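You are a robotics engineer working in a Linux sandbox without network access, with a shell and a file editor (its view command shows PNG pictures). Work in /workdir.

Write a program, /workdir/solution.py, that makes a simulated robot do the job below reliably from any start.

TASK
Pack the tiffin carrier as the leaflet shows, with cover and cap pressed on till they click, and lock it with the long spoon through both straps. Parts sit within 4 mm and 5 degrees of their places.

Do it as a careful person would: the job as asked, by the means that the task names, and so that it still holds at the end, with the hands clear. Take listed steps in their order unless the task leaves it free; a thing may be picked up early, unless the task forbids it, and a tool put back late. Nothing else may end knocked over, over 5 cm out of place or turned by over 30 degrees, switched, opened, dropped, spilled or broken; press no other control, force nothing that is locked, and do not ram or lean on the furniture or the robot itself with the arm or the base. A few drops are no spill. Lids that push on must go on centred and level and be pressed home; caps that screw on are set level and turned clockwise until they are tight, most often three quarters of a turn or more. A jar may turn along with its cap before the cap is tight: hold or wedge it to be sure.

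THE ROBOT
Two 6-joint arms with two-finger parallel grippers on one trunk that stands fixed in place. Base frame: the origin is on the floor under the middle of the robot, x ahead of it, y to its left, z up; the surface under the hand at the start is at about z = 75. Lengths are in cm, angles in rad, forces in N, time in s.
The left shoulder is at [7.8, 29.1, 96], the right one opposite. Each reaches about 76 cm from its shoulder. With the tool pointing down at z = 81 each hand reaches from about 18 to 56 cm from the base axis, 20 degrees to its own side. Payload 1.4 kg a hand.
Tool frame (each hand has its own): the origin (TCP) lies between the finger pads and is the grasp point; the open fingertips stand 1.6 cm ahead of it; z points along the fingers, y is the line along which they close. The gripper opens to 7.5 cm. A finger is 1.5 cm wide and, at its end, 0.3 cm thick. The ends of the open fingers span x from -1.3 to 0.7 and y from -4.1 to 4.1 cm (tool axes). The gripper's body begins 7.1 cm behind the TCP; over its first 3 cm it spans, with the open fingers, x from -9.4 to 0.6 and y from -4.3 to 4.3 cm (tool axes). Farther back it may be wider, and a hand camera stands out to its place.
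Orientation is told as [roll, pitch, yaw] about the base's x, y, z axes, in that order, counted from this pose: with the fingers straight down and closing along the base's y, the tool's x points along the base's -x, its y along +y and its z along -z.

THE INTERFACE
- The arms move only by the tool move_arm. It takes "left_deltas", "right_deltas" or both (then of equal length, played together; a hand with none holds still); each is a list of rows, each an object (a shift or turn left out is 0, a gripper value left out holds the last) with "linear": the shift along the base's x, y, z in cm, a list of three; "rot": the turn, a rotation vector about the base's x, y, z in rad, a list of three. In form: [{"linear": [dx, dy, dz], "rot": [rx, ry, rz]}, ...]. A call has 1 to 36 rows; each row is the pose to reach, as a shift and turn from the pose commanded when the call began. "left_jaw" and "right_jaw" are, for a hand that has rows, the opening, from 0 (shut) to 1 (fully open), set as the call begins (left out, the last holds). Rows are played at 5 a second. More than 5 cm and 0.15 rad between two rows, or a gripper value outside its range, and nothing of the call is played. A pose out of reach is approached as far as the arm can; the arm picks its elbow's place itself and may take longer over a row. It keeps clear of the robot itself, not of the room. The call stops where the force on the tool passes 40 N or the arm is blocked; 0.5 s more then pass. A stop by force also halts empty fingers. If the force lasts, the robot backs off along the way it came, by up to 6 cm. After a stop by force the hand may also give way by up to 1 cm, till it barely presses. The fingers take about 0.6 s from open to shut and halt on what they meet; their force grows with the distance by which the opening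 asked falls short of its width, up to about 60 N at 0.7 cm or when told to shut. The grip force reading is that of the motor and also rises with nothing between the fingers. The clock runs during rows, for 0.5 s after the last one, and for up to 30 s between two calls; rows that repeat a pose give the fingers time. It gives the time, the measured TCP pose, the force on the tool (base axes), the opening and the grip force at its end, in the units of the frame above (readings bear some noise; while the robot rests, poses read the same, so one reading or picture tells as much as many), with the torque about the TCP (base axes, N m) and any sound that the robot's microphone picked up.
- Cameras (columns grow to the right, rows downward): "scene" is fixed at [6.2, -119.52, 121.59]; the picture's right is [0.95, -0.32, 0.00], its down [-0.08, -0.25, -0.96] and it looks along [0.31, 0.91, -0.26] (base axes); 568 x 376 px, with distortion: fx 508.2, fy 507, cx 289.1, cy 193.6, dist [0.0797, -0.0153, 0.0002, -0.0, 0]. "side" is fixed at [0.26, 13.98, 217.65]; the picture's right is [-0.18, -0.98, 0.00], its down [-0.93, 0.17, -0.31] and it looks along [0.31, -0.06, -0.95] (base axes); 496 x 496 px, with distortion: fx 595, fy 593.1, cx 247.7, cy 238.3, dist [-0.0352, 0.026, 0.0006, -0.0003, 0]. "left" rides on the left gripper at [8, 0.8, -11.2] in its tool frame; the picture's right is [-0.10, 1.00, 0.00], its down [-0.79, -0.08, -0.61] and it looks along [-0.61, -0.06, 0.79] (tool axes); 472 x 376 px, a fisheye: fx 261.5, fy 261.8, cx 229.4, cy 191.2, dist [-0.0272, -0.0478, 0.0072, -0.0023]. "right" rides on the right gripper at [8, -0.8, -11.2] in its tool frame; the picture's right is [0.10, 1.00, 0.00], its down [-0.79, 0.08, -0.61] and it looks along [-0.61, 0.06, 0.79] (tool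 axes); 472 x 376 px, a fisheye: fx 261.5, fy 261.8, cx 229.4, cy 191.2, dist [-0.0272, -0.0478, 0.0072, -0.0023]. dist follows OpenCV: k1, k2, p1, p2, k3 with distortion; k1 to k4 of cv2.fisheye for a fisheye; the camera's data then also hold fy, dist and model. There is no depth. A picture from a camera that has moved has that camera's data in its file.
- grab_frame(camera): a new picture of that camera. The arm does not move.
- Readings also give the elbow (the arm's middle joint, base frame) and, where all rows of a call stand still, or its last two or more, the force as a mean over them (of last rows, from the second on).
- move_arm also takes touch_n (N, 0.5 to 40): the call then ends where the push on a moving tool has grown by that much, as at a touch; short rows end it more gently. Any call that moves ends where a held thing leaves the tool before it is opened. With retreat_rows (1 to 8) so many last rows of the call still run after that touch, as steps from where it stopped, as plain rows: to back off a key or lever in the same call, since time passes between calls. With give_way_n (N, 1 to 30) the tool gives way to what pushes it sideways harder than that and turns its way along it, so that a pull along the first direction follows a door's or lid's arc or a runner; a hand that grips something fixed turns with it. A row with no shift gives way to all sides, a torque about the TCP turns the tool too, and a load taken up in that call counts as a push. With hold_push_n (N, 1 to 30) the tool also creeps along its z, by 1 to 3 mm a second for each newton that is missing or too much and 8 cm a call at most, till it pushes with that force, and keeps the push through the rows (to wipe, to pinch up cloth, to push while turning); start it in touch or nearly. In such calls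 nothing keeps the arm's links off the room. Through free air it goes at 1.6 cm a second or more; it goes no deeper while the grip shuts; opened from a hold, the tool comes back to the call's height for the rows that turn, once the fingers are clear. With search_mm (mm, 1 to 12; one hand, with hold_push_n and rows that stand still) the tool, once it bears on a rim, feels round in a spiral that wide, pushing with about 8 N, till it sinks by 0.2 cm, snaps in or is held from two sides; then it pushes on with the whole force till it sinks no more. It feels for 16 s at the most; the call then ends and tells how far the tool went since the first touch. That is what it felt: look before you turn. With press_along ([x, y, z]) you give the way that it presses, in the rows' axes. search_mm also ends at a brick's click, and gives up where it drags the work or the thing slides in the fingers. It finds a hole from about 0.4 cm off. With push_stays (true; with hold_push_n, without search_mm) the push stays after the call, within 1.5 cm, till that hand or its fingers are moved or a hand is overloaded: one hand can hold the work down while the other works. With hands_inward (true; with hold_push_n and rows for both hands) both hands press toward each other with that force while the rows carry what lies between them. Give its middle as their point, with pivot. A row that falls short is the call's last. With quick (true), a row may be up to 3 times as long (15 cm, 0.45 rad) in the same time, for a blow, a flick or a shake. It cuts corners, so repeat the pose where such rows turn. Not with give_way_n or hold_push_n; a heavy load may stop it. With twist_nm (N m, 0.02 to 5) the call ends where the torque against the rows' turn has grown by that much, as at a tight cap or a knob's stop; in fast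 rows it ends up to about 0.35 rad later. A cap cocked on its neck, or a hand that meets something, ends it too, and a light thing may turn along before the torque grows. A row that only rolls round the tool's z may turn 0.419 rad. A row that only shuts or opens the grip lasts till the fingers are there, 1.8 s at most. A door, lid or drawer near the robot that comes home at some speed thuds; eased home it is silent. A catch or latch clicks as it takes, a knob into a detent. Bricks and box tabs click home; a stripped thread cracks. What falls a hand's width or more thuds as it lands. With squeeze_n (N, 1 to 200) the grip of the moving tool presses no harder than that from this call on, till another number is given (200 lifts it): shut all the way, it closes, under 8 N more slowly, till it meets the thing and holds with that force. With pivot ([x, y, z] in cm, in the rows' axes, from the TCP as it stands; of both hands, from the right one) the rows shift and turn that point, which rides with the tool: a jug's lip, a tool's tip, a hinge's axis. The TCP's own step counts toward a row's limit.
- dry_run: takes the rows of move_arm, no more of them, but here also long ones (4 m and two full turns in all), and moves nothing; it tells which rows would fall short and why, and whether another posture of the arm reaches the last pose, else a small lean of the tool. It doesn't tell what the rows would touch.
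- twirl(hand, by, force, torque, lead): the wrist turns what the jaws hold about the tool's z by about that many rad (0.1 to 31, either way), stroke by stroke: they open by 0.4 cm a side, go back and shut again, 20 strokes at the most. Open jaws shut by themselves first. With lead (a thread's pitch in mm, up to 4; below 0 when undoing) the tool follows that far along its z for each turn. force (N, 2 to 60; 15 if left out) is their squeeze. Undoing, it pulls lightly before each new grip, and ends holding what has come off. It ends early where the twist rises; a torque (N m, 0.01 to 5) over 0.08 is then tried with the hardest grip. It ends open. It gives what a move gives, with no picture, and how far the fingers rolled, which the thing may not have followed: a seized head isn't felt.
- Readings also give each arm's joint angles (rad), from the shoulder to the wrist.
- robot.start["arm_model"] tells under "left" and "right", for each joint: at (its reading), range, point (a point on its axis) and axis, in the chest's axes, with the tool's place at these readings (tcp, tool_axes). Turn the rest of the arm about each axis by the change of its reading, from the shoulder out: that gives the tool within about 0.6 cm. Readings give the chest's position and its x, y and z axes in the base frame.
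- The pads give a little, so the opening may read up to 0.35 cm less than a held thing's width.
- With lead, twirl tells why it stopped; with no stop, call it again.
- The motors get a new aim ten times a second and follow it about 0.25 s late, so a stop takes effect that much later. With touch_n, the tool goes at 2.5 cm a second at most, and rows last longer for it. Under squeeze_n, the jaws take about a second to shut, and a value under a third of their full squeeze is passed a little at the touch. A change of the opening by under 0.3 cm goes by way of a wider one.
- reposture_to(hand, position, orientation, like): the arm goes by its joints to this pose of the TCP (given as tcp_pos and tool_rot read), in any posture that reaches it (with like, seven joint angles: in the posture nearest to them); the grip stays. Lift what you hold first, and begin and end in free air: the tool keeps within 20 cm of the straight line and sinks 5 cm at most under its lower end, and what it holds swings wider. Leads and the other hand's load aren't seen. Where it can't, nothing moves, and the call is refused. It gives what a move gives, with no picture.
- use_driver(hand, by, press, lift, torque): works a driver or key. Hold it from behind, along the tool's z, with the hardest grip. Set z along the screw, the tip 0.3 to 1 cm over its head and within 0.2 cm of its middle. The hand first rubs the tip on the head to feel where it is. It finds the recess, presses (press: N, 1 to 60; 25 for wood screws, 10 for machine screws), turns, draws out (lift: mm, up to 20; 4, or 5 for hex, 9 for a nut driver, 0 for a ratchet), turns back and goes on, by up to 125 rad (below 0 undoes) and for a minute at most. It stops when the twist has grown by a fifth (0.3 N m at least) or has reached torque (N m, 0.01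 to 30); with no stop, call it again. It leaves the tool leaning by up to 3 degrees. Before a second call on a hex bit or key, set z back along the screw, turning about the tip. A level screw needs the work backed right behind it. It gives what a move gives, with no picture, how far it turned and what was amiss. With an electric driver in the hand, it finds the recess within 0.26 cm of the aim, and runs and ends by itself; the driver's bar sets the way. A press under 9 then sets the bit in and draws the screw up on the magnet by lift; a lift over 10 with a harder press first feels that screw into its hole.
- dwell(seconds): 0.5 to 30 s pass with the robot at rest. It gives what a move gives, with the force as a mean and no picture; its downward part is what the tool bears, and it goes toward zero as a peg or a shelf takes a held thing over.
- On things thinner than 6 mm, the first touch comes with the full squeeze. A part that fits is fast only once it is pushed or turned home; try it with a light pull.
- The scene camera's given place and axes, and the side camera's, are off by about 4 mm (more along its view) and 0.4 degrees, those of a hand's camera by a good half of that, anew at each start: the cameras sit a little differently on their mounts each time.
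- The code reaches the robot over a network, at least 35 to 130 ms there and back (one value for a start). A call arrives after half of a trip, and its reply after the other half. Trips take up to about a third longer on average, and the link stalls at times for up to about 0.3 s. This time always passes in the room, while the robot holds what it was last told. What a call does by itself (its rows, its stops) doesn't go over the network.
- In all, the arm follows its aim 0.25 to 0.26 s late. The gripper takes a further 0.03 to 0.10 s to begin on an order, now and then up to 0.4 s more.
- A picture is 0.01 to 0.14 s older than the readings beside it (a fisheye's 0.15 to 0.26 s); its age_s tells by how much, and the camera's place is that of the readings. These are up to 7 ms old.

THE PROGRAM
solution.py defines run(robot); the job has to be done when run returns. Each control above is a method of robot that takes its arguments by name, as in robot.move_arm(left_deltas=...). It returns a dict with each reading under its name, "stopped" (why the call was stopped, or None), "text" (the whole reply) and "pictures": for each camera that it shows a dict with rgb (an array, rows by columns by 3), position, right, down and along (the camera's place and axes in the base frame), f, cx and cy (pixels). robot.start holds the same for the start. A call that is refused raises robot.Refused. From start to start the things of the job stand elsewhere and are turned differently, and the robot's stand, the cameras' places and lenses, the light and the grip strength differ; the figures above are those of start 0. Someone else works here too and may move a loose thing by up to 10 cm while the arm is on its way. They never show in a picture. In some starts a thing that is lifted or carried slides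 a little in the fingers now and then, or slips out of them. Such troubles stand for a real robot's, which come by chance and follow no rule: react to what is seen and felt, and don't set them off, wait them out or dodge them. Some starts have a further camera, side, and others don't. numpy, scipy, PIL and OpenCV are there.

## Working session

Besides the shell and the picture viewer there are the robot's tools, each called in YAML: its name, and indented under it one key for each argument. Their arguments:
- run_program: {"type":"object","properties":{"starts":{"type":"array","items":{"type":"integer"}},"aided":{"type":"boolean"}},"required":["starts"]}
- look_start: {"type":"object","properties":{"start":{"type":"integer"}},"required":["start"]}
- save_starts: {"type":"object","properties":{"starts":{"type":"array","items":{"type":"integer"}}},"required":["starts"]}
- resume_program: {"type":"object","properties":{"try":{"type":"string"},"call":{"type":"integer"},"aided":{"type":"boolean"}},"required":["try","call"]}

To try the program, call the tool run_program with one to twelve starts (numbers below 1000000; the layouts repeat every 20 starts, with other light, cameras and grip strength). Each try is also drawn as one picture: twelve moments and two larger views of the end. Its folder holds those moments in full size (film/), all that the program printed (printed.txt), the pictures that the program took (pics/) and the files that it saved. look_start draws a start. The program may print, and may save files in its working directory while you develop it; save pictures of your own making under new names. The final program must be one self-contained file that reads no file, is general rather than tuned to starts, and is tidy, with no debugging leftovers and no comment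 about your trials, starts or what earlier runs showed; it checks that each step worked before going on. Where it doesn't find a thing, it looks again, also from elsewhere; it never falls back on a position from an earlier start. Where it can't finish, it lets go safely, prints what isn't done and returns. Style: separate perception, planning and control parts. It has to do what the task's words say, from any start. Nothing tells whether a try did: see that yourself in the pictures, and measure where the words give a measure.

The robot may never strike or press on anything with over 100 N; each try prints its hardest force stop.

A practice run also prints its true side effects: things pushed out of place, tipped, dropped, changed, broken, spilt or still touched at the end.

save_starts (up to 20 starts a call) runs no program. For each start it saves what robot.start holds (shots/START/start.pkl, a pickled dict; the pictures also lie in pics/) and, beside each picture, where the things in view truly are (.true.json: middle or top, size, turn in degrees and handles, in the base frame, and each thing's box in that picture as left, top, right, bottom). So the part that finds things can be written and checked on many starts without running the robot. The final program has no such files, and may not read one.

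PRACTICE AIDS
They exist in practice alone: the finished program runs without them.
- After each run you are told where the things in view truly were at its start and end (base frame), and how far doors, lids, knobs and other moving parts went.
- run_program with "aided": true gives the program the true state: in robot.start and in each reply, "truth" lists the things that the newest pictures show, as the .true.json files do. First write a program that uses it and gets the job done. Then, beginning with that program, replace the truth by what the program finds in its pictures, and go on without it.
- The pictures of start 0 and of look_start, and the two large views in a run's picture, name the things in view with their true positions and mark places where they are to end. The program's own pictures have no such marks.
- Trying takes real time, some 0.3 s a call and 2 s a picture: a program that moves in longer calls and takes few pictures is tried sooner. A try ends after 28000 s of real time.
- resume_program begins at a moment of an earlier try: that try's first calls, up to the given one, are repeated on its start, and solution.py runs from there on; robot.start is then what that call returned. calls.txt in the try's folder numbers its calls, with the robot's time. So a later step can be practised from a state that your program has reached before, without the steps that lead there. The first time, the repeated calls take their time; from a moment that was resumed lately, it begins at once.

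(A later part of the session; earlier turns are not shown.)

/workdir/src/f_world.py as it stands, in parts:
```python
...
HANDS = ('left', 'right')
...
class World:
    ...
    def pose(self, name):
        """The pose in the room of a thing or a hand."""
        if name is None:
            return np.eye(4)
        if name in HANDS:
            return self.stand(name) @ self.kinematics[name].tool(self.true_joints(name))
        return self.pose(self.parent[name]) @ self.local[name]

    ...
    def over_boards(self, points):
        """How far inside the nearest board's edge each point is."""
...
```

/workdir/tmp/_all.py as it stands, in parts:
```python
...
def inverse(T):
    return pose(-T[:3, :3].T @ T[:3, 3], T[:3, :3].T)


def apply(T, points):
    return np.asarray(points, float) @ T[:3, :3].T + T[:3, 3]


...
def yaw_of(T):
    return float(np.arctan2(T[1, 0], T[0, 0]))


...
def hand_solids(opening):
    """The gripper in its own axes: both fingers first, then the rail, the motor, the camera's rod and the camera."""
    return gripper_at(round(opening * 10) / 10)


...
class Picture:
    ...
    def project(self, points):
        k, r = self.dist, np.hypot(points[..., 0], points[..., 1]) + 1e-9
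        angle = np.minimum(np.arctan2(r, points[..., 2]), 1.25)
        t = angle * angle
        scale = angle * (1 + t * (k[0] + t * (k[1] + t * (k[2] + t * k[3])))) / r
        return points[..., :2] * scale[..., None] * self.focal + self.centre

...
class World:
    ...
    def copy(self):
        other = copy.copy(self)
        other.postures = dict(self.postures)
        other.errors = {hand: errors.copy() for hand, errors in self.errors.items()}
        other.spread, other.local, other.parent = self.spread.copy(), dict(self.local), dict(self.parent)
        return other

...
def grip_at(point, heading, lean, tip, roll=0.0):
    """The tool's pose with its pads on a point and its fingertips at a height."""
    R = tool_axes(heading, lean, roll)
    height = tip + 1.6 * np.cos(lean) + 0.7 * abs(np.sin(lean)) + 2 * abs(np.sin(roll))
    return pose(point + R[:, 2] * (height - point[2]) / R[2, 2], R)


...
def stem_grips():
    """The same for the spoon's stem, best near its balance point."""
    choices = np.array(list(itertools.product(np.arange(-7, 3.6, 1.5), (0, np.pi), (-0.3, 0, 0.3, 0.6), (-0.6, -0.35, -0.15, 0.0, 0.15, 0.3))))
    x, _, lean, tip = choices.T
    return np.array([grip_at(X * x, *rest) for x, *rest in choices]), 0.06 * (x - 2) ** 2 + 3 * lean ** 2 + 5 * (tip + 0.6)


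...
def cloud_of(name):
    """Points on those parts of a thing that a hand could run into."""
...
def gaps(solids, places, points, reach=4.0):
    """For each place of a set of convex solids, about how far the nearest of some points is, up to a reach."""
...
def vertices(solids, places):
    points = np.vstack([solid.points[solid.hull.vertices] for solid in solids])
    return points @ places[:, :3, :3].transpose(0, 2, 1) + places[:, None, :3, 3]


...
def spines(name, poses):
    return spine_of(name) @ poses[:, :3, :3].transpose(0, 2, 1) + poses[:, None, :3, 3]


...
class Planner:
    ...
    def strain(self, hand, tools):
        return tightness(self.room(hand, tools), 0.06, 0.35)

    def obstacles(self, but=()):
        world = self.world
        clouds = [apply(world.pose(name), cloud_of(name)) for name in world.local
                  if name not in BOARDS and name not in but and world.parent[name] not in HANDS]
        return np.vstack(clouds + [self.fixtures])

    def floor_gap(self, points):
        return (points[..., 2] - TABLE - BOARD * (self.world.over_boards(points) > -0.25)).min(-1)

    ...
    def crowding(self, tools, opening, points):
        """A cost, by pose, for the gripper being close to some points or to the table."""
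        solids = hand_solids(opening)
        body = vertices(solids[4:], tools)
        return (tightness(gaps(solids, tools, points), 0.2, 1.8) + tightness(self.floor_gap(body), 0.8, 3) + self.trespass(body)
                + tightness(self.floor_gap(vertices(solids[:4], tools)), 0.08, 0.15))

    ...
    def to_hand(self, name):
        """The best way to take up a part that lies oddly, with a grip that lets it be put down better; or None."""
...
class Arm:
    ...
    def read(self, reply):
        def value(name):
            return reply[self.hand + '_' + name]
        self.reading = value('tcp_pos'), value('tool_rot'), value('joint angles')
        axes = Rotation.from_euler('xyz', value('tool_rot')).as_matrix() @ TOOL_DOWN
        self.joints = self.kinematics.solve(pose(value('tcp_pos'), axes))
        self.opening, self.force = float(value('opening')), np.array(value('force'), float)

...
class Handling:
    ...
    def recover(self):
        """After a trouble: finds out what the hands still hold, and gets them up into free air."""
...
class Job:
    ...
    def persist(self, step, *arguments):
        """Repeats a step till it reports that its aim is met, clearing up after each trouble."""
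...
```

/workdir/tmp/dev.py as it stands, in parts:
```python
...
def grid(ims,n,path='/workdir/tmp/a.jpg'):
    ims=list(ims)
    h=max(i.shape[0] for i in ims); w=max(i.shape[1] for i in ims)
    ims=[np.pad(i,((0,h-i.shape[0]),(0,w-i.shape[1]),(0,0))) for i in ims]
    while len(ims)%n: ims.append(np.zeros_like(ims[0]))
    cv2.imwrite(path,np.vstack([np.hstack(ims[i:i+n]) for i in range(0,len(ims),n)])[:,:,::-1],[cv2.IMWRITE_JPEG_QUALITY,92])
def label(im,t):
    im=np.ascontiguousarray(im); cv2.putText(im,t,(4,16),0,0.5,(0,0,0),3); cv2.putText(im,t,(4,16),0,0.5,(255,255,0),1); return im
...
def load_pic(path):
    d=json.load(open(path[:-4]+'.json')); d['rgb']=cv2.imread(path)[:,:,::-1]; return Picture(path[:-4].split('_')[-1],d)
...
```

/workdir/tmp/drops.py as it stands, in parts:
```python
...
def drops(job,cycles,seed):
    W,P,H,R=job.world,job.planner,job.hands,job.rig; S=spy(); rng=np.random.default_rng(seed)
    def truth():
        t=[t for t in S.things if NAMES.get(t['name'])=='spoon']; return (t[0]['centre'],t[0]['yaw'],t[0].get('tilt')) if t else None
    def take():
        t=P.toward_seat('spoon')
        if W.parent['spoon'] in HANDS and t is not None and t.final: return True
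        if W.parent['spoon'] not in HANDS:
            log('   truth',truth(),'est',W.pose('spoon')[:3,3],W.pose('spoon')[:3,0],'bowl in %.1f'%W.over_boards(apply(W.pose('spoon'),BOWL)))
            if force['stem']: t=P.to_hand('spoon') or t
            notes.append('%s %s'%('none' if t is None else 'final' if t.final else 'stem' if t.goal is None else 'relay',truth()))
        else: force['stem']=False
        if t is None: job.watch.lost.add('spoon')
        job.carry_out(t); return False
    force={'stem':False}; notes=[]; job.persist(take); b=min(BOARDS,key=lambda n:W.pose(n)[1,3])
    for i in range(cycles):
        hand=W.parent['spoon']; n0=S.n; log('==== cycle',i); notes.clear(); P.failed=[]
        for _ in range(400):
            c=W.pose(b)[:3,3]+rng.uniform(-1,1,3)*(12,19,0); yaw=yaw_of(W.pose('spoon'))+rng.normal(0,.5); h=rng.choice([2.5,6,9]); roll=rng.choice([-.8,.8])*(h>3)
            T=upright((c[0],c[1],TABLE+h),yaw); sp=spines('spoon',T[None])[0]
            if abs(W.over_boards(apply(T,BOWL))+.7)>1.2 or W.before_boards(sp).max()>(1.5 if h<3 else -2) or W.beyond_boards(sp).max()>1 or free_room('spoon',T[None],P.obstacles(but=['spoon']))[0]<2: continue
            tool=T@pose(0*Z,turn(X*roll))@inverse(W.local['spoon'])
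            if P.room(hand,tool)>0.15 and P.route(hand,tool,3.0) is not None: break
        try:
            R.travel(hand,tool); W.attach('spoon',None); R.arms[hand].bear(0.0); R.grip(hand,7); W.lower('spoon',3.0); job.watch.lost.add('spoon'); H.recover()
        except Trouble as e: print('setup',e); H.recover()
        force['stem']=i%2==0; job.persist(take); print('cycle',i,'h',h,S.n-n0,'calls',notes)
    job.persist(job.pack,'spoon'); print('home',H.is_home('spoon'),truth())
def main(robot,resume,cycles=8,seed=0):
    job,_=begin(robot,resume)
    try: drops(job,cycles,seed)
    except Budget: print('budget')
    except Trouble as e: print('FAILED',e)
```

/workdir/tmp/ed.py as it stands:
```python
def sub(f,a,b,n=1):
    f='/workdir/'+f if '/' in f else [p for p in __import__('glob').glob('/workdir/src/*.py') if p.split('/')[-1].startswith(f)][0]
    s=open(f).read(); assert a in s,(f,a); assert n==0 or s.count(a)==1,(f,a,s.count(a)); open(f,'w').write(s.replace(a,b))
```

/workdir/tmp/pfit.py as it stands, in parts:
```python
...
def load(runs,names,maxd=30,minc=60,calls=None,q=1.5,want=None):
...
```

resume_program:
  try: "041_start60"
  call: 395
  aided: true

```text
start 60: the program crashed; ended at 775 s after 0 calls; force stops 0; side effects: none; picture: runs/043_start60/film.png
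truly, at the start (base frame, cm): carrier frame middle [47.6, 3.5, 82.6], turned -116.0 degrees; dal tin middle [33.0, 21.8, 77.8], turned -93.0 degrees; rice tin middle [32.0, -16.4, 77.8], turned -171.0 degrees; bread tin middle [32.5, 36.6, 77.8], turned 92.0 degrees; pickle pot middle [45.6, 44.7, 77.1], turned 26.0 degrees; carrier lid middle [33.6, -33.9, 77.8], turned 72.0 degrees; locking spoon middle [48.0, -21.5, 76.9], turned -90.0 degrees; dal cover middle [33.1, 2.6, 75.7], turned 23.0 degrees; pot cap middle [42.5, 33.5, 76.3], turned -20.0 degrees; first tiffin board middle [39.2, 29.4, 75.4], turned -93.0 degrees; tumbler middle [58.0, 19.5, 79.6], turned -90.0 degrees; teaspoon middle [54.5, 33.0, 75.7], turned -84.0 degrees; second tiffin board middle [42.0, -23.5, 76.0], turned -90.0 degrees; mug middle [71.5, 17.5, 79.7], turned 110.0 degrees
truly, at the end (base frame, cm): carrier frame middle [37.0, 0.8, 82.6], turned -90.0 degrees; dal tin middle [36.9, 0.9, 77.4], turned -90.0 degrees; rice tin middle [37.0, 0.7, 81.4], turned -90.0 degrees; bread tin middle [37.0, 0.7, 85.4], turned -91.0 degrees; pickle pot middle [37.0, 0.6, 85.1], turned -80.0 degrees; carrier lid middle [36.8, 0.8, 89.4], turned 90.0 degrees; locking spoon middle [48.0, -21.5, 76.9], turned -90.0 degrees; dal cover middle [36.9, 0.9, 78.4], turned 172.0 degrees; pot cap middle [37.0, 0.6, 86.2], turned -125.0 degrees; second tiffin board middle [42.0, -23.5, 76.0], turned -90.0 degrees; tumbler middle [58.0, 19.5, 79.6], turned -90.0 degrees; first tiffin board middle [39.2, 29.4, 75.4], turned -93.0 degrees; leaflet middle [69.7, -20.2, 88.3], turned -90.0 degrees; teaspoon middle [54.5, 33.0, 75.7], turned -84.0 degrees; mug middle [71.5, 17.5, 79.7], turned 110.0 degrees
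Traceback (most recent call last):
  File "solution.py", line 4, in run
    drops.main(robot,('041_start60',395))
    ~~~~~~~~~~^^^^^^^^^^^^^^^^^^^^^^^^^^^
  File "/workdir/tmp/drops.py", line 33, in main
    try: drops(job,cycles,seed)
         ~~~~~^^^^^^^^^^^^^^^^^
  File "/workdir/tmp/drops.py", line 17, in drops
    force={'stem':False}; notes=[]; job.persist(take); b=min(BOARDS,key=lambda n:W.pose(n)[1,3])
                                    ~~~~~~~~~~~^^^^^^
  File "/workdir/tmp/_all.py", line 2847, in persist
    if step(*arguments):
       ~~~~^^^^^^^^^^^^
  File "/workdir/tmp/drops.py", line 11, in take
    log('   truth',truth(),'est',W.pose('spoon')[:3,3],W.pose('spoon')[:3,0],'bowl in %.1f'%W.over_boards(apply(W.pose('spoon'),BOWL)))
                   ~~~~~^^
  File "/workdir/tmp/drops.py", line 6, in truth
    t=[t for t in S.things if NAMES.get(t['name'])=='spoon']; return (t[0]['centre'],t[0]['yaw'],t[0].get('tilt')) if t else None
                  ^^^^^^^^
TypeError: 'NoneType' object is not iterable
```

```bash
cd /workdir; sed -i "s/for t in S.things if/for t in S.things or [] if/" tmp/drops.py
```

```text
(no output)
```

resume_program:
  try: "041_start60"
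  call: 395
  aided: true

```text
start 60: the program ran to its end; ended at 1240 s after 220 calls; force stops 0; side effects: none; picture: runs/044_start60/film.png
truly, at the start (base frame, cm): carrier frame middle [47.6, 3.5, 82.6], turned -116.0 degrees; dal tin middle [33.0, 21.8, 77.8], turned -93.0 degrees; rice tin middle [32.0, -16.4, 77.8], turned -171.0 degrees; bread tin middle [32.5, 36.6, 77.8], turned 92.0 degrees; pickle pot middle [45.6, 44.7, 77.1], turned 26.0 degrees; carrier lid middle [33.6, -33.9, 77.8], turned 72.0 degrees; locking spoon middle [48.0, -21.5, 76.9], turned -90.0 degrees; dal cover middle [33.1, 2.6, 75.7], turned 23.0 degrees; pot cap middle [42.5, 33.5, 76.3], turned -20.0 degrees; first tiffin board middle [39.2, 29.4, 75.4], turned -93.0 degrees; tumbler middle [58.0, 19.5, 79.6], turned -90.0 degrees; teaspoon middle [54.5, 33.0, 75.7], turned -84.0 degrees; second tiffin board middle [42.0, -23.5, 76.0], turned -90.0 degrees; mug middle [71.5, 17.5, 79.7], turned 110.0 degrees
truly, at the end (base frame, cm): carrier frame middle [37.0, 0.8, 82.6], turned -90.0 degrees; dal tin middle [36.9, 0.9, 77.4], turned -90.0 degrees; rice tin middle [37.0, 0.7, 81.4], turned -90.0 degrees; bread tin middle [37.0, 0.7, 85.4], turned -91.0 degrees; carrier lid middle [36.8, 0.8, 89.4], turned 90.0 degrees; locking spoon middle [55.1, -30.2, 75.3], turned -95.0 degrees; second tiffin board middle [42.0, -23.5, 76.0], turned -90.0 degrees; holder cap middle [30.4, -48.4, 76.4], turned -49.0 degrees; toothpick holder middle [32.8, -46.1, 76.4], turned -46.0 degrees; leaflet middle [69.7, -20.2, 88.3], turned -90.0 degrees; curry plate middle [34.6, -61.7, 76.4], turned -50.0 degrees; bread crumb middle [64.8, 4.7, 75.2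], turned 60.0 degrees; bread crumb middle [66.4, 3.7, 75.2], turned -40.0 degrees; jug lid middle [53.2, -70.2, 97.0], turned 28.0 degrees; bread crumb middle [66.0, 5.0, 75.2], turned -90.0 degrees; bread crumb middle [66.7, 6.1, 75.2], turned 10.0 degrees
cycle 0 h 9.0 52 calls ['stem ([34.8, -25.3, 76.0], -125.0, 2)', 'final ([35.7, -23.5, 76.0], -90.0, 2)']
Taking it up again: no way to go on was found
Taking it up again: no way to go on was found
Taking it up again: no way to go on was found
Taking it up again: no way to go on was found
Taking it up again: no way to go on was found
Taking it up again: no way to go on was found
Taking it up again: no way to go on was found
Taking it up again: no way to go on was found
Taking it up again: no way to go on was found
Taking it up again: no way to go on was found
Taking it up again: no way to go on was found
Taking it up again: no way to go on was found
FAILED no way to go on was found
```

```bash
cd /workdir; grep -n "==\|TROUBLE\|truth\|sunk\|held\|ck " runs/044_start60/calls.log | head -60 | cut -c1-200; ls runs/044_start60/ck | tr '\n' ' '; cd tmp; cat > y7.py <<'E'
from dev import *
run=sys.argv[1]; pt=eval(sys.argv[2]); ims=[]
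fs=sorted(glob.glob(f'/workdir/runs/{run}/pics/*.png'),key=lambda f:int(f.split('/')[-1].split('_')[0]))
for f in fs[-2:]:
    p=load_pic(f); px=p.project(apply(inverse(p.given),np.array([pt],float)))[0]
    im=cv2.getRectSubPix(np.clip(p.raw*1.1,0,255).astype(np.uint8),(240,200),tuple(map(float,px)))
    ims.append(label(cv2.resize(im,None,fx=2.5,fy=2.5,interpolation=cv2.INTER_CUBIC)[::-1,::-1].copy(),f.split('/')[-1]))
grid(ims,2)
E
python y7.py 044_start60 "(55.1,-30.2,75.3)"
```

```text
1:   truth None est [ 48.03 -21.5   77.18] [-0.   -1.    0.01] bowl in 5.5
2:== pick spoon right 0.3 final
12:   sunk [ 0.21 -0.01  0.04  0.01  0.    0.  ]
16:   held [-0.14 -0.06  0.23 -0.01  0.01 -0.  ]
17:[ck 408]
18:==== cycle 0
21:[ck 411]
30:== locate spoon True [ 34.9  -25.33  76.12] [-0.02  0.07  1.  ]
31:   truth ([34.8, -25.3, 76.0], -125.0, 2) est [ 34.9  -25.33  76.12] [-0.57 -0.82  0.04] bowl in 0.5
32:== pick spoon right 1.5 ('odd', 2.0, 0.75, array([ 0.02, -0.07, -1.  ]))
42:   sunk [ 0.01 -0.08  0.18 -0.    0.    0.  ]
46:   held [ 0.02 -0.08 -0.04 -0.04 -0.07 -0.  ]
47:[ck 433]
48:== down spoon [ 35.45 -23.69  77.8 ] tilt 0.00 cost 0.0
56:[ck 441]
62:== locate spoon True [ 35.69 -23.67  76.11] [-0.01  0.03  1.  ]
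63:   truth ([35.7, -23.5, 76.0], -90.0, 2) est [ 35.69 -23.67  76.11] [-0.01 -1.    0.03] bowl in 5.2
64:== pick spoon right 4.5 final
74:   sunk [ 0.06 -0.05  0.12 -0.    0.    0.  ]
78:   held [ 0.01 -0.09  0.2   0.02 -0.01 -0.  ]
79:[ck 460]
80:==== cycle 1
84:[ck 464]
93:== locate spoon True [ 55.17 -30.44  75.45] [0.25 0.02 0.97]
94:   truth ([55.1, -30.2, 75.3], -95.0, 22) est [ 55.17 -30.44  75.45] [-0.09 -0.99  0.04] bowl in -1.1
95:!! TROUBLE no way to go on was found
96:[ck 473]
104:== locate spoon True [ 55.22 -30.43  75.43] [0.23 0.01 0.97]
105:   truth ([55.1, -30.2, 75.3], -95.0, 22) est [ 55.22 -30.43  75.43] [-0.08 -1.    0.03] bowl in -1.2
106:!! TROUBLE no way to go on was found
107:[ck 481]
127:== locate spoon True [ 55.06 -30.86  75.65] [ 0.22 -0.03  0.98]
128:   truth ([55.1, -30.2, 75.3], -95.0, 22) est [ 55.06 -30.86  75.65] [-0.05 -1.   -0.02] bowl in -1.2
129:!! TROUBLE no way to go on was found
130:[ck 502]
138:== locate spoon True [ 55.2  -30.38  75.44] [0.22 0.   0.98]
139:   truth ([55.1, -30.2, 75.3], -95.0, 22) est [ 55.2  -30.38  75.44] [-0.08 -1.    0.02] bowl in -1.2
140:!! TROUBLE no way to go on was found
141:[ck 510]
154:== locate spoon True [ 55.16 -30.44  75.5 ] [0.21 0.   0.98]
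155:   truth ([55.1, -30.2, 75.3], -95.0, 22) est [ 55.16 -30.44  75.5 ] [-0.08 -1.    0.02] bowl in -1.2
156:!! TROUBLE no way to go on was found
157:[ck 524]
167:== locate spoon True [ 55.23 -30.42  75.44] [ 0.24 -0.01  0.97]
168:   truth ([55.1, -30.2, 75.3], -95.0, 22) est [ 55.23 -30.42  75.44] [-0.07 -1.    0.01] bowl in -1.2
169:!! TROUBLE no way to go on was found
170:[ck 535]
183:== locate spoon True [ 55.18 -30.43  75.52] [0.19 0.01 0.98]
184:   truth ([55.1, -30.2, 75.3], -95.0, 22) est [ 55.18 -30.43  75.52] [-0.08 -1.    0.02] bowl in -1.1
185:!! TROUBLE no way to go on was found
186:[ck 549]
196:== locate spoon True [ 55.21 -30.4   75.43] [0.2  0.   0.98]
197:   truth ([55.1, -30.2, 75.3], -95.0, 22) est [ 55.21 -30.4   75.43] [-0.08 -1.    0.02] bowl in -1.2
198:!! TROUBLE no way to go on was found
199:[ck 560]
212:== locate spoon True [ 55.18 -30.42  75.49] [0.19 0.01 0.98]
213:   truth ([55.1, -30.2, 75.3], -95.0, 22) est [ 55.18 -30.42  75.49] [-0.08 -1.    0.02] bowl in -1.1
214:!! TROUBLE no way to go on was found
215:[ck 574]
225:== locate spoon True [ 55.3  -30.44  75.4 ] [ 0.24 -0.    0.97]
408.pkl 411.pkl 433.pkl 441.pkl 460.pkl 464.pkl 473.pkl 481.pkl 502.pkl 510.pkl 524.pkl 535.pkl 549.pkl 560.pkl 574.pkl 585.pkl 593.pkl 601.pkl 
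```

View /workdir/tmp/a.jpg

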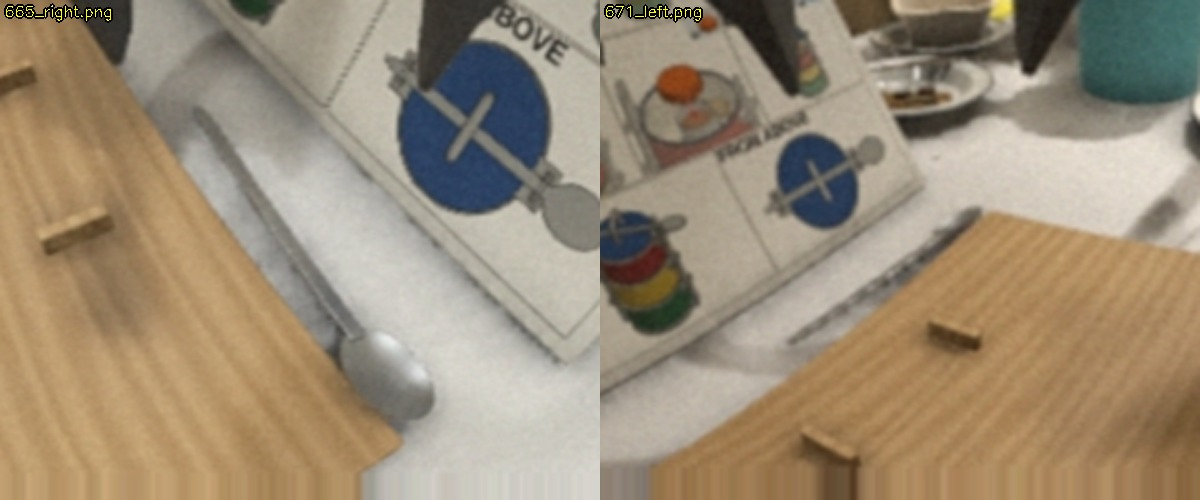

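```bash
cd /workdir/tmp; export OMP_NUM_THREADS=1 OPENBLAS_NUM_THREADS=1; cat > y8.py <<'E'
from dev import *
import harness
job,_=pickle.load(open('/workdir/runs/044_start60/ck/473.pkl','rb')); W,P=job.world,job.planner
place=W.pose('spoon'); print(place, W.over_boards(spines('spoon',place[None]))); grips,costs=stem_grips(); tools=place@grips
print('strain',[np.isfinite(P.strain(h,tools)).sum() for h in HANDS],[np.isfinite(P.strain(h,pose(Z*6)@tools)).sum() for h in HANDS],len(tools))
pts=P.obstacles(but=['spoon']); around=np.vstack([pts,apply(place,cloud_of('spoon'))])
for sp in (2,1.4,.9):
    s=hand_solids(.75+sp); print(sp,'gap',(gaps(s,tools,around)>.2).sum(),'floor',(P.floor_gap(vertices(s[:4],tools))>.08).sum(),np.isfinite(P.crowding(tools,.75+sp,around)).sum())
print(P.to_hand('spoon'))
E
python y8.py; sed -n 143,165p ../src/f_world.py
```

```text
[[ -0.09   0.96   0.25  55.17]
 [ -0.99  -0.1    0.02 -30.44]
 [  0.04  -0.24   0.97  75.45]
 [  0.     0.     0.     1.  ]] [[-2.36 -2.22 -2.09 -1.95 -1.82 -1.68 -1.54 -1.41 -1.27 -1.14]]
strain [np.int64(0), np.int64(0)] [np.int64(0), np.int64(0)] 384
2 gap 384 floor 109 109
1.4 gap 384 floor 134 134
0.9 gap 384 floor 174 174
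None
    def over_boards(self, points):
        """How far inside the nearest board's edge each point is."""
        inside = np.full(np.shape(points)[:-1], -np.inf)
        for board in BOARDS:
            if board in self.local:
                off = np.abs(apply(inverse(self.local[board]), points)[..., :2]) - BOARD_HALF
                inside = np.maximum(inside, -np.linalg.norm(np.maximum(off, 0), axis=-1) - np.minimum(off.max(-1), 0))
        return inside

    def board_corners(self):
        return np.array([apply(self.local[board], SHAPES[board].solids[0].points) for board in BOARDS])

    def beyond_boards(self, points):
        """How far each point is beyond the far edges of the boards."""
        ends = self.board_corners()
        order = np.argsort(ends[:, :, 1].mean(1))
        return points[..., 0] - np.interp(points[..., 1], ends[order, :, 1].mean(1), ends[order, :, 0].max(1))

    def before_boards(self, points):
        """How far each point is short of the boards' near edge, where the table soon ends."""
        return self.board_corners()[..., 0].min() - points[..., 0]

    def rest_pose(self, name, place):
```

```bash
cd /workdir/tmp; export OMP_NUM_THREADS=1 OPENBLAS_NUM_THREADS=1; cat > e.py <<'E'
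from ed import sub
sub('h_','''def stem_grips():
    """The same for the spoon's stem, best near its balance point."""
    choices = np.array(list(itertools.product(np.arange(-7, 3.6, 1.5), (0, np.pi), (-0.3, 0, 0.3, 0.6), (-0.6, -0.35, -0.15, 0.0, 0.15, 0.3))))
    x, _, lean, tip = choices.T
    return np.array([grip_at(X * x, *rest) for x, *rest in choices]), 0.06 * (x - 2) ** 2 + 3 * lean ** 2 + 5 * (tip + 0.6)
''','''def stem_grips(place):
    """The same for the stem of a spoon that lies anyhow; best low, and near its balance point."""
    grips, costs = [], []
    for x, way, lean, roll in itertools.product(np.arange(-7, 3.6, 1.5), (0, np.pi), (-0.3, 0, 0.3, 0.6), (0, 0.12, -0.12, 0.25, -0.25)):
        point = apply(place, X * x)
        for tip in (-0.6, -0.35, -0.15, 0.0, 0.15, 0.3):
            grips.append(grip_at(point, yaw_of(place) + way, lean, point[2] + tip - 2 * abs(roll), roll))
            costs.append(0.06 * (x - 2) ** 2 + 3 * lean ** 2 + 8 * abs(roll) + 5 * (tip + 0.6))
    return inverse(place) @ np.array(grips), np.array(costs)
''')
sub('i_',"stem_grips() if","stem_grips(place) if")
E
python e.py; sed -i 's/stem_grips()/stem_grips(place)/; s/^print(P.to_hand.*/t0=time.time(); t=P.to_hand("spoon"); print(t.cost,t.spare,t.hand,place@t.grip,time.time()-t0)/' y8.py; python y8.py; python - <<'E'
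s=open('drops.py').read()
s=s.replace("force={'stem':False}; notes=[]; job.persist(take);","force={'stem':False}; notes=[]\n    if job.watch.lost: H.recover()\n    job.persist(take); print(notes);")
open('drops.py','w').write(s)
E
cat > ../solution.py <<'E'
import sys; sys.path.insert(0,'/workdir/tmp')
import drops
def run(robot):
    drops.main(robot,('044_start60',464),8,1)
E
head -3 ../runs/044_start60/calls.txt; wc -l ../runs/044_start60/calls.txt
```

```text
[[ -0.09   0.96   0.25  55.17]
 [ -0.99  -0.1    0.02 -30.44]
 [  0.04  -0.24   0.97  75.45]
 [  0.     0.     0.     1.  ]] [[-2.36 -2.22 -2.09 -1.95 -1.82 -1.68 -1.54 -1.41 -1.27 -1.14]]
strain [np.int64(0), np.int64(1111)] [np.int64(0), np.int64(1064)] 1920
2 gap 1919 floor 434 434
1.4 gap 1917 floor 715 715
0.9 gap 1917 floor 1099 1099
5.745077332809919 0.9 right [[  0.09   0.99   0.15  54.76]
 [  0.95  -0.13   0.28 -32.84]
 [  0.3    0.11  -0.95  76.92]
 [  0.     0.     0.     1.  ]] 0.5016491413116455
1 6.5 s move_arm
2 9.4 s move_arm
3 9.5 s grab_frame
615 ../runs/044_start60/calls.txt
```

resume_program:
  try: "044_start60"
  call: 464
  aided: true

```text
start 60: the program ran to its end; ended at 1684 s after 455 calls; force stops 0; side effects: none; picture: runs/045_start60/film.png
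truly, at the start (base frame, cm): carrier frame middle [47.6, 3.5, 82.6], turned -116.0 degrees; dal tin middle [33.0, 21.8, 77.8], turned -93.0 degrees; rice tin middle [32.0, -16.4, 77.8], turned -171.0 degrees; bread tin middle [32.5, 36.6, 77.8], turned 92.0 degrees; pickle pot middle [45.6, 44.7, 77.1], turned 26.0 degrees; carrier lid middle [33.6, -33.9, 77.8], turned 72.0 degrees; locking spoon middle [48.0, -21.5, 76.9], turned -90.0 degrees; dal cover middle [33.1, 2.6, 75.7], turned 23.0 degrees; pot cap middle [42.5, 33.5, 76.3], turned -20.0 degrees; first tiffin board middle [39.2, 29.4, 75.4], turned -93.0 degrees; tumbler middle [58.0, 19.5, 79.6], turned -90.0 degrees; teaspoon middle [54.5, 33.0, 75.7], turned -84.0 degrees; second tiffin board middle [42.0, -23.5, 76.0], turned -90.0 degrees; mug middle [71.5, 17.5, 79.7], turned 110.0 degrees
truly, at the end (base frame, cm): carrier frame middle [37.0, 0.8, 82.6], turned -90.0 degrees; dal tin middle [36.9, 0.9, 77.4], turned -90.0 degrees; rice tin middle [37.0, 0.7, 81.4], turned -90.0 degrees; bread tin middle [37.0, 0.7, 85.4], turned -91.0 degrees; carrier lid middle [36.8, 0.8, 89.4], turned 90.0 degrees; locking spoon middle [36.9, -0.7, 88.3], turned -90.0 degrees; dal cover middle [36.9, 0.9, 78.4], turned 172.0 degrees; second tiffin board middle [42.1, -23.5, 76.0], turned -90.0 degrees; leaflet middle [69.7, -20.2, 88.3], turned -90.0 degrees; first tiffin board middle [39.2, 29.4, 75.4], turned -93.0 degrees; tumbler middle [58.0, 19.5, 79.6], turned -90.0 degrees; toothpick holder middle [32.8, -46.0, 76.4], turned -46.0 degrees
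['stem ([55.1, -30.2, 75.3], -95.0, 22)', 'final ([41.7, -29.6, 76.0], -60.0, 2)']
cycle 0 h 9.0 47 calls ['stem ([50.2, -33.1, 75.7], -38.0, 0)', 'final ([42.3, -32.6, 76.0], 1.0, 2)']
cycle 1 h 6.0 47 calls ['stem ([42.1, -39.7, 75.7], -11.0, 11)', 'final ([41.5, -35.4, 76.0], 0.0, 2)']
cycle 2 h 6.0 49 calls ['stem ([46.8, -35.7, 76.0], 1.0, 2)', 'final ([41.8, -35.7, 76.0], 1.0, 2)']
cycle 3 h 2.5 48 calls ['stem ([36.4, -41.4, 75.2], 0.0, 2)', 'final ([41.5, -35.5, 76.0], 1.0, 2)']
cycle 4 h 6.0 49 calls ['stem ([50.6, -21.4, 75.7], -24.0, 0)', 'final ([41.7, -29.8, 76.0], -60.0, 2)']
cycle 5 h 2.5 42 calls ['relay ([48.8, -35.1, 75.7], -10.0, 0)', 'final ([38.6, -26.8, 76.0], -89.0, 2)']
cycle 6 h 2.5 51 calls ['stem ([32.8, -29.0, 75.7], -131.0, 0)', 'final ([35.8, -26.4, 76.0], -89.0, 2)']
cycle 7 h 2.5 25 calls ['final ([38.7, -35.0, 75.7], -108.0, 0)']
home True ([36.9, -0.7, 88.3], -90.0, 0)
```

```bash
cd /workdir/tmp; python - <<'E'
s=open('drops.py').read()
s=s.replace("h=rng.choice([2.5,6,9]); roll=rng.choice([-.8,.8])*(h>3)","fl=truth() is not None and truth()[2] is not None and truth()[2]>90; h=2.5 if fl else rng.choice([8,10,12]); roll=rng.choice([-1,1])*rng.uniform(1.3,2.0)*(h>3)")
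s=s.replace("if abs(W.over_boards(apply(T,BOWL))+.7)>1.2 or","if (h<3 and abs(W.over_boards(apply(T,BOWL))+.7)>1.5) or (h>3 and W.over_boards(sp).min()<2) or")
s=s.replace("force['stem']=i%2==0","force['stem']=i%3==2").replace("range(400)","range(3000)")
open('drops.py','w').write(s)
E
cat > ../solution.py <<'E'
import sys; sys.path.insert(0,'/workdir/tmp')
import drops
def run(robot):
    drops.main(robot,('044_start60',464),9,2)
E
```

```text
(no output)
```

resume_program:
  try: "044_start60"
  call: 464
  aided: true

```text
start 60: the program ran to its end; ended at 2260 s after 700 calls; force stops 0; side effects: none; picture: runs/046_start60/film.png
truly, at the start (base frame, cm): carrier frame middle [47.6, 3.5, 82.6], turned -116.0 degrees; dal tin middle [33.0, 21.8, 77.8], turned -93.0 degrees; rice tin middle [32.0, -16.4, 77.8], turned -171.0 degrees; bread tin middle [32.5, 36.6, 77.8], turned 92.0 degrees; pickle pot middle [45.6, 44.7, 77.1], turned 26.0 degrees; carrier lid middle [33.6, -33.9, 77.8], turned 72.0 degrees; locking spoon middle [48.0, -21.5, 76.9], turned -90.0 degrees; dal cover middle [33.1, 2.6, 75.7], turned 23.0 degrees; pot cap middle [42.5, 33.5, 76.3], turned -20.0 degrees; first tiffin board middle [39.2, 29.4, 75.4], turned -93.0 degrees; tumbler middle [58.0, 19.5, 79.6], turned -90.0 degrees; teaspoon middle [54.5, 33.0, 75.7], turned -84.0 degrees; second tiffin board middle [42.0, -23.5, 76.0], turned -90.0 degrees; mug middle [71.5, 17.5, 79.7], turned 110.0 degrees
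truly, at the end (base frame, cm): carrier frame middle [37.0, 0.8, 82.6], turned -90.0 degrees; dal tin middle [36.9, 0.9, 77.4], turned -90.0 degrees; rice tin middle [37.0, 0.7, 81.4], turned -90.0 degrees; bread tin middle [37.0, 0.7, 85.4], turned -91.0 degrees; carrier lid middle [36.8, 0.8, 89.4], turned 90.0 degrees; locking spoon middle [32.7, -21.7, 76.2], turned -109.0 degrees; second tiffin board middle [42.5, -23.3, 76.0], turned -90.0 degrees; toothpick holder middle [32.8, -46.0, 76.4], turned -46.0 degrees; holder cap middle [30.4, -48.4, 76.4], turned -46.0 degrees; first tiffin board middle [39.2, 29.4, 75.4], turned -93.0 degrees; leaflet middle [69.7, -20.2, 88.3], turned -90.0 degrees; curry plate middle [34.6, -61.7, 76.4], turned -50.0 degrees; teaspoon middle [54.5, 33.0, 75.7], turned -84.0 degrees
['stem ([55.1, -30.2, 75.3], -95.0, 22)', 'final ([41.6, -29.6, 76.0], -61.0, 2)']
Taking it up again: the fingers missed the spoon
cycle 0 h 12 42 calls ['final ([40.9, -30.6, 76.2], -46.0, 180)', 'final ([41.0, -31.3, 76.2], -41.0, 180)']
cycle 1 h 2.5 25 calls ['final ([35.5, -33.8, 76.2], -60.0, 180)']
Taking it up again: the fingers missed the spoon
Taking it up again: the fingers missed the spoon
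Taking it up again: the fingers missed the spoon
Taking it up again: the fingers missed the spoon
Taking it up again: the fingers missed the spoon
Taking it up again: the fingers missed the spoon
Taking it up again: the fingers missed the spoon
Taking it up again: the fingers missed the spoon
Taking it up again: the fingers missed the spoon
Taking it up again: the fingers missed the spoon
Taking it up again: the fingers missed the spoon
Taking it up again: the fingers missed the spoon
cycle 2 h 2.5 333 calls ['stem ([47.4, -20.5, 76.2], -23.0, 180)', 'final ([38.6, -20.7, 76.2], 90.0, 180)', 'final ([40.5, -20.1, 76.2], 89.0, 180)', 'final ([41.0, -19.8, 76.2], 90.0, 180)', 'final ([40.9, -19.5, 76.2], 89.0, 180)', 'final ([40.9, -19.2, 76.2], 90.0, 180)', 'relay ([42.9, -18.1, 76.2], 102.0, 180)', 'final ([35.5, -20.7, 76.2], 90.0, 180)', 'final ([37.2, -21.0, 76.2], 97.0, 180)', 'final ([37.0, -22.1, 76.2], 102.0, 180)', 'final ([35.9, -22.6, 76.2], 89.0, 180)', 'final ([39.9, -21.6, 76.2], 100.0, 180)', 'final ([40.1, -22.4, 76.2], 101.0, 180)', 'final ([42.2, -23.1, 76.2], 112.0, 180)', 'final ([43.4, -23.2, 76.2], 117.0, 180)']
Taking it up again: the fingers missed the spoon
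cycle 3 h 2.5 42 calls ['final ([32.2, -29.0, 76.2], 100.0, 180)', 'final ([35.6, -28.5, 76.2], 101.0, 180)']
cycle 4 h 2.5 50 calls ['stem ([51.9, -42.1, 76.2], 69.0, 180)', 'final ([38.9, -26.6, 76.2], 120.0, 180)']
cycle 5 h 2.5 52 calls ['stem ([35.0, -33.6, 76.2], 123.0, 180)', 'final ([35.9, -26.4, 76.2], -90.0, 180)']
cycle 6 h 2.5 50 calls ['stem ([30.1, -14.4, 75.9], -96.0, 177)', 'final ([35.6, -20.5, 76.2], -90.0, 180)']
cycle 7 h 2.5 27 calls ['final ([32.8, -21.8, 76.2], -106.0, 180)']
budget
```

```bash
cd /workdir; awk '/==== cycle 2/{f=1} f' runs/046_start60/calls.log | grep -A16 "== pick spoon right .* final" | grep -v "^--\|look" | cut -c1-200 | head -52; grep -h "sunk\|held \[\|missed\|== pick\|truth" runs/046_start60/calls.log | cut -c1-150 | head -100
```

```text
== pick spoon right 7.9 final
621 move r 19 {'right_jaw': 0.6693333333333332} [38.09, -17.3, 88.86] [0.6, -0.7, 0.3] 5.08  
622 move r 19 {'right_jaw': 0.6693333333333332} [38.76, -14.17, 83.5] [-1.6, -0.2, 0.1] 5.08  
624 move r 11  [38.62, -14.36, 78.4] [-0.3, -0.9, 0.7] 5.08  
626 move r 6  [38.21, -14.67, 78.24] [-0.1, -0.5, 1.0] 5.08  
627 move r 6  [38.53, -14.24, 78.39] [-0.3, 0.8, 0.4] 5.08  
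628 move r 5  [38.36, -14.41, 78.37] [-1.2, 1.0, 0.4] 5.08  
629 move r 9  [38.51, -14.48, 77.39] [-0.3, 0.4, 2.2] 5.08  
   sunk [ 0.02  0.04  0.14  0.    0.   -0.  ]
630 move r 4 {'right_jaw': 0.0} [39.37, -14.27, 78.04] [-0.6, 0.9, 4.0] 0.0  
!! TROUBLE the fingers missed the spoon
[ck 630]
631 move l 4 {'left_jaw': 0.6773333333333333} [24.21, 45.49, 102.97] [0.3, -0.1, 0.1] 5.08  
632 move r 4 {'right_jaw': 0.2} [39.34, -14.27, 78.01] [0.7, 0.6, 3.8] 1.51  
633 move r 10  [39.28, -14.31, 80.91] [-0.1, -1.2, -1.3] 1.51  
== pick spoon right 8.5 final
641 move r 20 {'right_jaw': 0.6693333333333332} [37.76, -17.6, 88.97] [1.1, -0.2, 0.1] 5.0  
642 move r 20 {'right_jaw': 0.6693333333333332} [40.8, -13.75, 83.78] [-1.1, -1.1, 0.3] 5.0  
644 move r 11  [40.6, -13.91, 78.35] [0.4, -0.3, 0.7] 5.0  
646 move r 6  [40.06, -13.95, 78.12] [-0.8, -1.0, 0.1] 5.0  
647 move r 6  [40.38, -13.79, 78.2] [-1.0, -1.5, 0.3] 5.0  
648 move r 6  [40.74, -13.68, 78.47] [-0.2, -0.1, 0.6] 5.0  
649 move r 6  [40.55, -13.76, 78.25] [-0.8, -0.7, 0.5] 5.0  
650 move r 5  [40.66, -13.81, 78.39] [-0.4, -0.3, 0.1] 5.0  
651 move r 9  [40.58, -13.87, 77.37] [-0.1, -0.8, 5.1] 5.0  
   sunk [ 0.13  0.03  0.11 -0.    0.    0.  ]
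652 move r 4 {'right_jaw': 0.0} [40.96, -13.78, 77.99] [-0.6, -0.9, 6.0] 0.0  
!! TROUBLE the fingers missed the spoon
[ck 652]
653 move l 4 {'left_jaw': 0.6773333333333333} [24.21, 45.49, 102.99] [0.4, -0.1, 0.5] 5.08  
== pick spoon right 9.2 final
663 move r 20 {'right_jaw': 0.6693333333333332} [39.79, -16.91, 88.07] [0.0, 0.5, -0.3] 5.0  
664 move r 20 {'right_jaw': 0.6693333333333332} [40.99, -13.49, 83.41] [-0.8, 0.0, 0.1] 5.0  
666 move r 10  [41.07, -13.41, 78.45] [0.7, 1.1, 0.7] 5.0  
668 move r 6  [40.71, -13.62, 78.29] [0.2, 0.0, 0.6] 5.0  
669 move r 6  [40.81, -13.41, 78.11] [-1.0, 0.2, 0.3] 5.0  
670 move r 6  [40.95, -13.44, 78.12] [-0.4, -0.1, 0.2] 5.0  
671 move r 5  [40.93, -13.49, 78.33] [0.4, 0.6, -1.7] 5.0  
672 move r 8  [40.92, -13.53, 77.4] [-0.3, -0.8, 3.6] 5.0  
   sunk [ 0.09  0.1   0.1  -0.01  0.    0.  ]
673 move r 4 {'right_jaw': 0.0} [41.32, -13.37, 78.01] [1.2, -0.4, 5.1] 0.0  
!! TROUBLE the fingers missed the spoon
[ck 673]
674 move l 4 {'left_jaw': 0.6773333333333333} [24.21, 45.49, 102.99] [-0.7, 0.7, 0.4] 5.08  
675 move r 4 {'right_jaw': 0.2} [41.62, -13.28, 78.0] [-0.3, 0.1, 3.8] 1.51  
== pick spoon right 9.5 final
684 move r 23 {'right_jaw': 0.6693333333333332} [40.33, -16.4, 88.9] [1.0, 1.1, 0.0] 5.0  
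685 move r 23 {'right_jaw': 0.6693333333333332} [41.36, -13.29, 83.7] [-1.3, -1.1, -0.3] 5.0  
687 move r 10  [41.17, -13.43, 78.44] [0.4, 0.0, 0.2] 5.0  
689 move r 5  [41.17, -13.44, 78.44] [-0.6, 0.0, -0.1] 5.0  
690 move r 8  [41.22, -13.49, 77.48] [-0.7, -0.8, 4.4] 5.0  
   sunk [0.15 0.12 0.12 0.   0.   0.  ]
   truth ([55.1, -30.2, 75.3], -95.0, 22) est [ 55.16 -30.44  75.47] [-0.09 -0.99  0.04] bowl in -1.1
== pick spoon right 5.6 ('odd', 0.9, 0.75, array([ 0.15,  0.28, -0.95]))
   sunk [-0.02  0.01 -0.05 -0.    0.   -0.  ]
   held [-0.13  0.25 -0.03 -0.07 -0.02 -0.06]
   truth ([41.6, -29.6, 76.0], -61.0, 2) est [ 41.47 -29.84  76.1 ] [ 0.48 -0.88  0.04] bowl in 3.9
== pick spoon right 6.3 final
   sunk [ 0.04  0.05  0.14  0.   -0.    0.01]
   held [ 0.01 -0.01  0.2   0.03 -0.01  0.02]
   truth ([40.9, -30.6, 76.2], -46.0, 180) est [ 40.72 -30.83  75.9 ] [ 0.7  -0.72  0.  ] bowl in 4.0
== pick spoon right 6.2 final
   sunk [ 0.22 -0.01  0.17 -0.    0.   -0.  ]
!! TROUBLE the fingers missed the spoon
   truth ([41.0, -31.3, 76.2], -41.0, 180) est [ 40.89 -31.59  75.91] [ 0.74 -0.67  0.  ] bowl in 3.6
== pick spoon right 6.9 final
   sunk [ 0.04  0.01  0.19  0.    0.   -0.  ]
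   held [-0.04  0.01  0.24  0.01  0.01  0.01]
   truth ([35.5, -33.8, 76.2], -60.0, 180) est [ 35.32 -33.98  75.86] [ 0.5  -0.87 -0.  ] bowl in -0.2
== pick spoon right 6.1 final
   sunk [-0.08  0.05  0.2   0.   -0.01  0.  ]
   held [-0.29 -0.2   0.25  0.02 -0.    0.03]
   truth ([47.4, -20.5, 76.2], -23.0, 180) est [ 47.31 -20.64  75.73] [ 0.92 -0.4   0.01] bowl in -0.2
== pick spoon right 4.3 ('odd', 2.0, 0.75, array([ 0.27, -0.12, -0.96]))
   sunk [ 0.01 -0.15  0.38  0.   -0.   -0.  ]
   held [-0.08  0.1   0.81  0.02 -0.04  0.  ]
   truth ([38.6, -20.7, 76.2], 90.0, 180) est [ 38.45 -20.81  75.87] [-0.    1.    0.01] bowl in 6.3
== pick spoon right 7.9 final
   sunk [ 0.02  0.04  0.14  0.    0.   -0.  ]
!! TROUBLE the fingers missed the spoon
   truth ([40.5, -20.1, 76.2], 89.0, 180) est [ 40.42 -20.35  75.88] [0.02 1.   0.01] bowl in 5.8
== pick spoon right 8.5 final
   sunk [ 0.13  0.03  0.11 -0.    0.    0.  ]
!! TROUBLE the fingers missed the spoon
   truth ([41.0, -19.8, 76.2], 90.0, 180) est [ 40.9  -19.98  75.9 ] [0.   1.   0.01] bowl in 5.4
== pick spoon right 9.2 final
   sunk [ 0.09  0.1   0.1  -0.01  0.    0.  ]
!! TROUBLE the fingers missed the spoon
   truth ([40.9, -19.5, 76.2], 89.0, 180) est [ 40.79 -19.69  75.9 ] [0.02 1.   0.01] bowl in 5.1
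== pick spoon right 9.5 final
   sunk [0.15 0.12 0.12 0.   0.   0.  ]
!! TROUBLE the fingers missed the spoon
   truth ([40.9, -19.2, 76.2], 90.0, 180) est [ 40.74 -19.37  75.91] [0.01 1.   0.01] bowl in 4.8
== pick spoon right 10.2 final
   sunk [0.05 0.12 0.11 0.   0.   0.01]
!! TROUBLE the fingers missed the spoon
   truth ([42.9, -18.1, 76.2], 102.0, 180) est [ 42.74 -18.28  75.92] [-0.21  0.98  0.01] bowl in 3.9
== pick spoon right 5.9 [ 35.26 -20.83  77.8 ]
   sunk [ 0.01 -0.05  0.18 -0.   -0.   -0.01]
   held [-0.23  0.21  0.15  0.    0.   -0.01]
   truth ([35.5, -20.7, 76.2], 90.0, 180) est [ 35.26 -20.79  76.02] [0. 1. 0.] bowl in 5.0
== pick spoon left 8.4 final
   sunk [-0.01  0.09  0.2  -0.   -0.    0.  ]
!! TROUBLE the fingers missed the spoon
   truth ([37.2, -21.0, 76.2], 97.0, 180) est [ 37.01 -21.19  75.94] [-0.12  0.99  0.01] bowl in 5.8
== pick spoon left 8.2 final
   sunk [ 0.2  -0.19  0.31  0.01  0.    0.  ]
!! TROUBLE the fingers missed the spoon
   truth ([37.0, -22.1, 76.2], 102.0, 180) est [ 36.78 -22.37  75.93] [-0.2   0.98  0.01] bowl in 5.1
== pick spoon right 5.9 final
   sunk [-0.04 -0.08  0.3  -0.   -0.    0.  ]
!! TROUBLE the fingers missed the spoon
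   truth ([35.9, -22.6, 76.2], 89.0, 180) est [ 35.66 -22.8   75.93] [0.03 1.   0.01] bowl in 5.6
== pick spoon right 8.2 final
   sunk [-0.07  0.11  0.17 -0.   -0.   -0.01]
!! TROUBLE the fingers missed the spoon
   truth ([39.9, -21.6, 76.2], 100.0, 180) est [ 39.69 -21.83  75.98] [-0.17  0.98  0.02] bowl in 7.4
== pick spoon left 8.8 final
   sunk [ 0.04 -0.11  0.25 -0.   -0.    0.  ]
!! TROUBLE the fingers missed the spoon
   truth ([40.1, -22.4, 76.2], 101.0, 180) est [ 39.89 -22.59  75.94] [-0.18  0.98  0.01] bowl in 8.2
== pick spoon left 9.0 final
   sunk [ 0.26  0.13  0.19 -0.    0.   -0.  ]
!! TROUBLE the fingers missed the spoon
   truth ([42.2, -23.1, 76.2], 112.0, 180) est [ 42.06 -23.31  75.91] [-0.36  0.93  0.01] bowl in 9.2
== pick spoon right 6.5 final
   sunk [ 0.15  0.12  0.24 -0.01  0.    0.  ]
!! TROUBLE the fingers missed the spoon
   truth ([43.4, -23.2, 76.2], 117.0, 180) est [ 43.15 -23.39  75.93] [-0.45  0.89  0.02] bowl in 9.6
== pick spoon right 5.1 final
   sunk [-0.    0.09  0.23 -0.   -0.    0.01]
   held [ 0.05 -0.16  0.15  0.01 -0.02  0.01]
   truth ([32.2, -29.0, 76.2], 100.0, 180) est [ 31.87 -29.22  75.97] [-0.17  0.98  0.02] bowl in 0.4
== pick spoon right 4.2 final
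   sunk [ 0.01  0.07 -0.02  0.    0.    0.01]
!! TROUBLE the fingers missed the spoon
   truth ([35.6, -28.5, 76.2], 101.0, 180) est [ 35.41 -28.67  75.94] [-0.19  0.98  0.01] bowl in 3.9
== pick spoon right 5.1 final
   sunk [-0.05 -0.03  0.26  0.    0.01 -0.  ]
   held [ 0.1  -0.09  0.25 -0.01 -0.01  0.  ]
   truth ([51.9, -42.1, 76.2], 69.0, 180) est [ 51.46 -42.4   76.07] [ 0.38  0.92 -0.03] bowl in -0.9
== pick spoon right -0.3 ('odd', 2.0, 0.75, array([ 0.11,  0.27, -0.96]))
   sunk [-0.04 -0.1   0.28  0.    0.01 -0.  ]
   held [-0.06 -0.12  0.67  0.03  0.03 -0.01]
   truth ([38.9, -26.6, 76.2], 120.0, 180) est [ 38.6  -26.8   75.99] [-0.49  0.87  0.01] bowl in 5.0
== pick spoon right 4.5 final
   sunk [0.01 0.02 0.22 0.   0.   0.  ]
   held [ 0.07 -0.09  0.23 -0.01 -0.01  0.  ]
   truth ([35.0, -33.6, 76.2], 123.0, 180) est [ 34.67 -33.87  76.04] [-0.53  0.84  0.  ] bowl in 0.8
== pick spoon right 1.7 ('odd', 2.0, 0.75, array([-0.16,  0.25, -0.96]))
   sunk [ 0.06 -0.06  0.03  0.    0.   -0.  ]
   held [-0.2  -0.09  0.28 -0.12  0.05 -0.  ]
```

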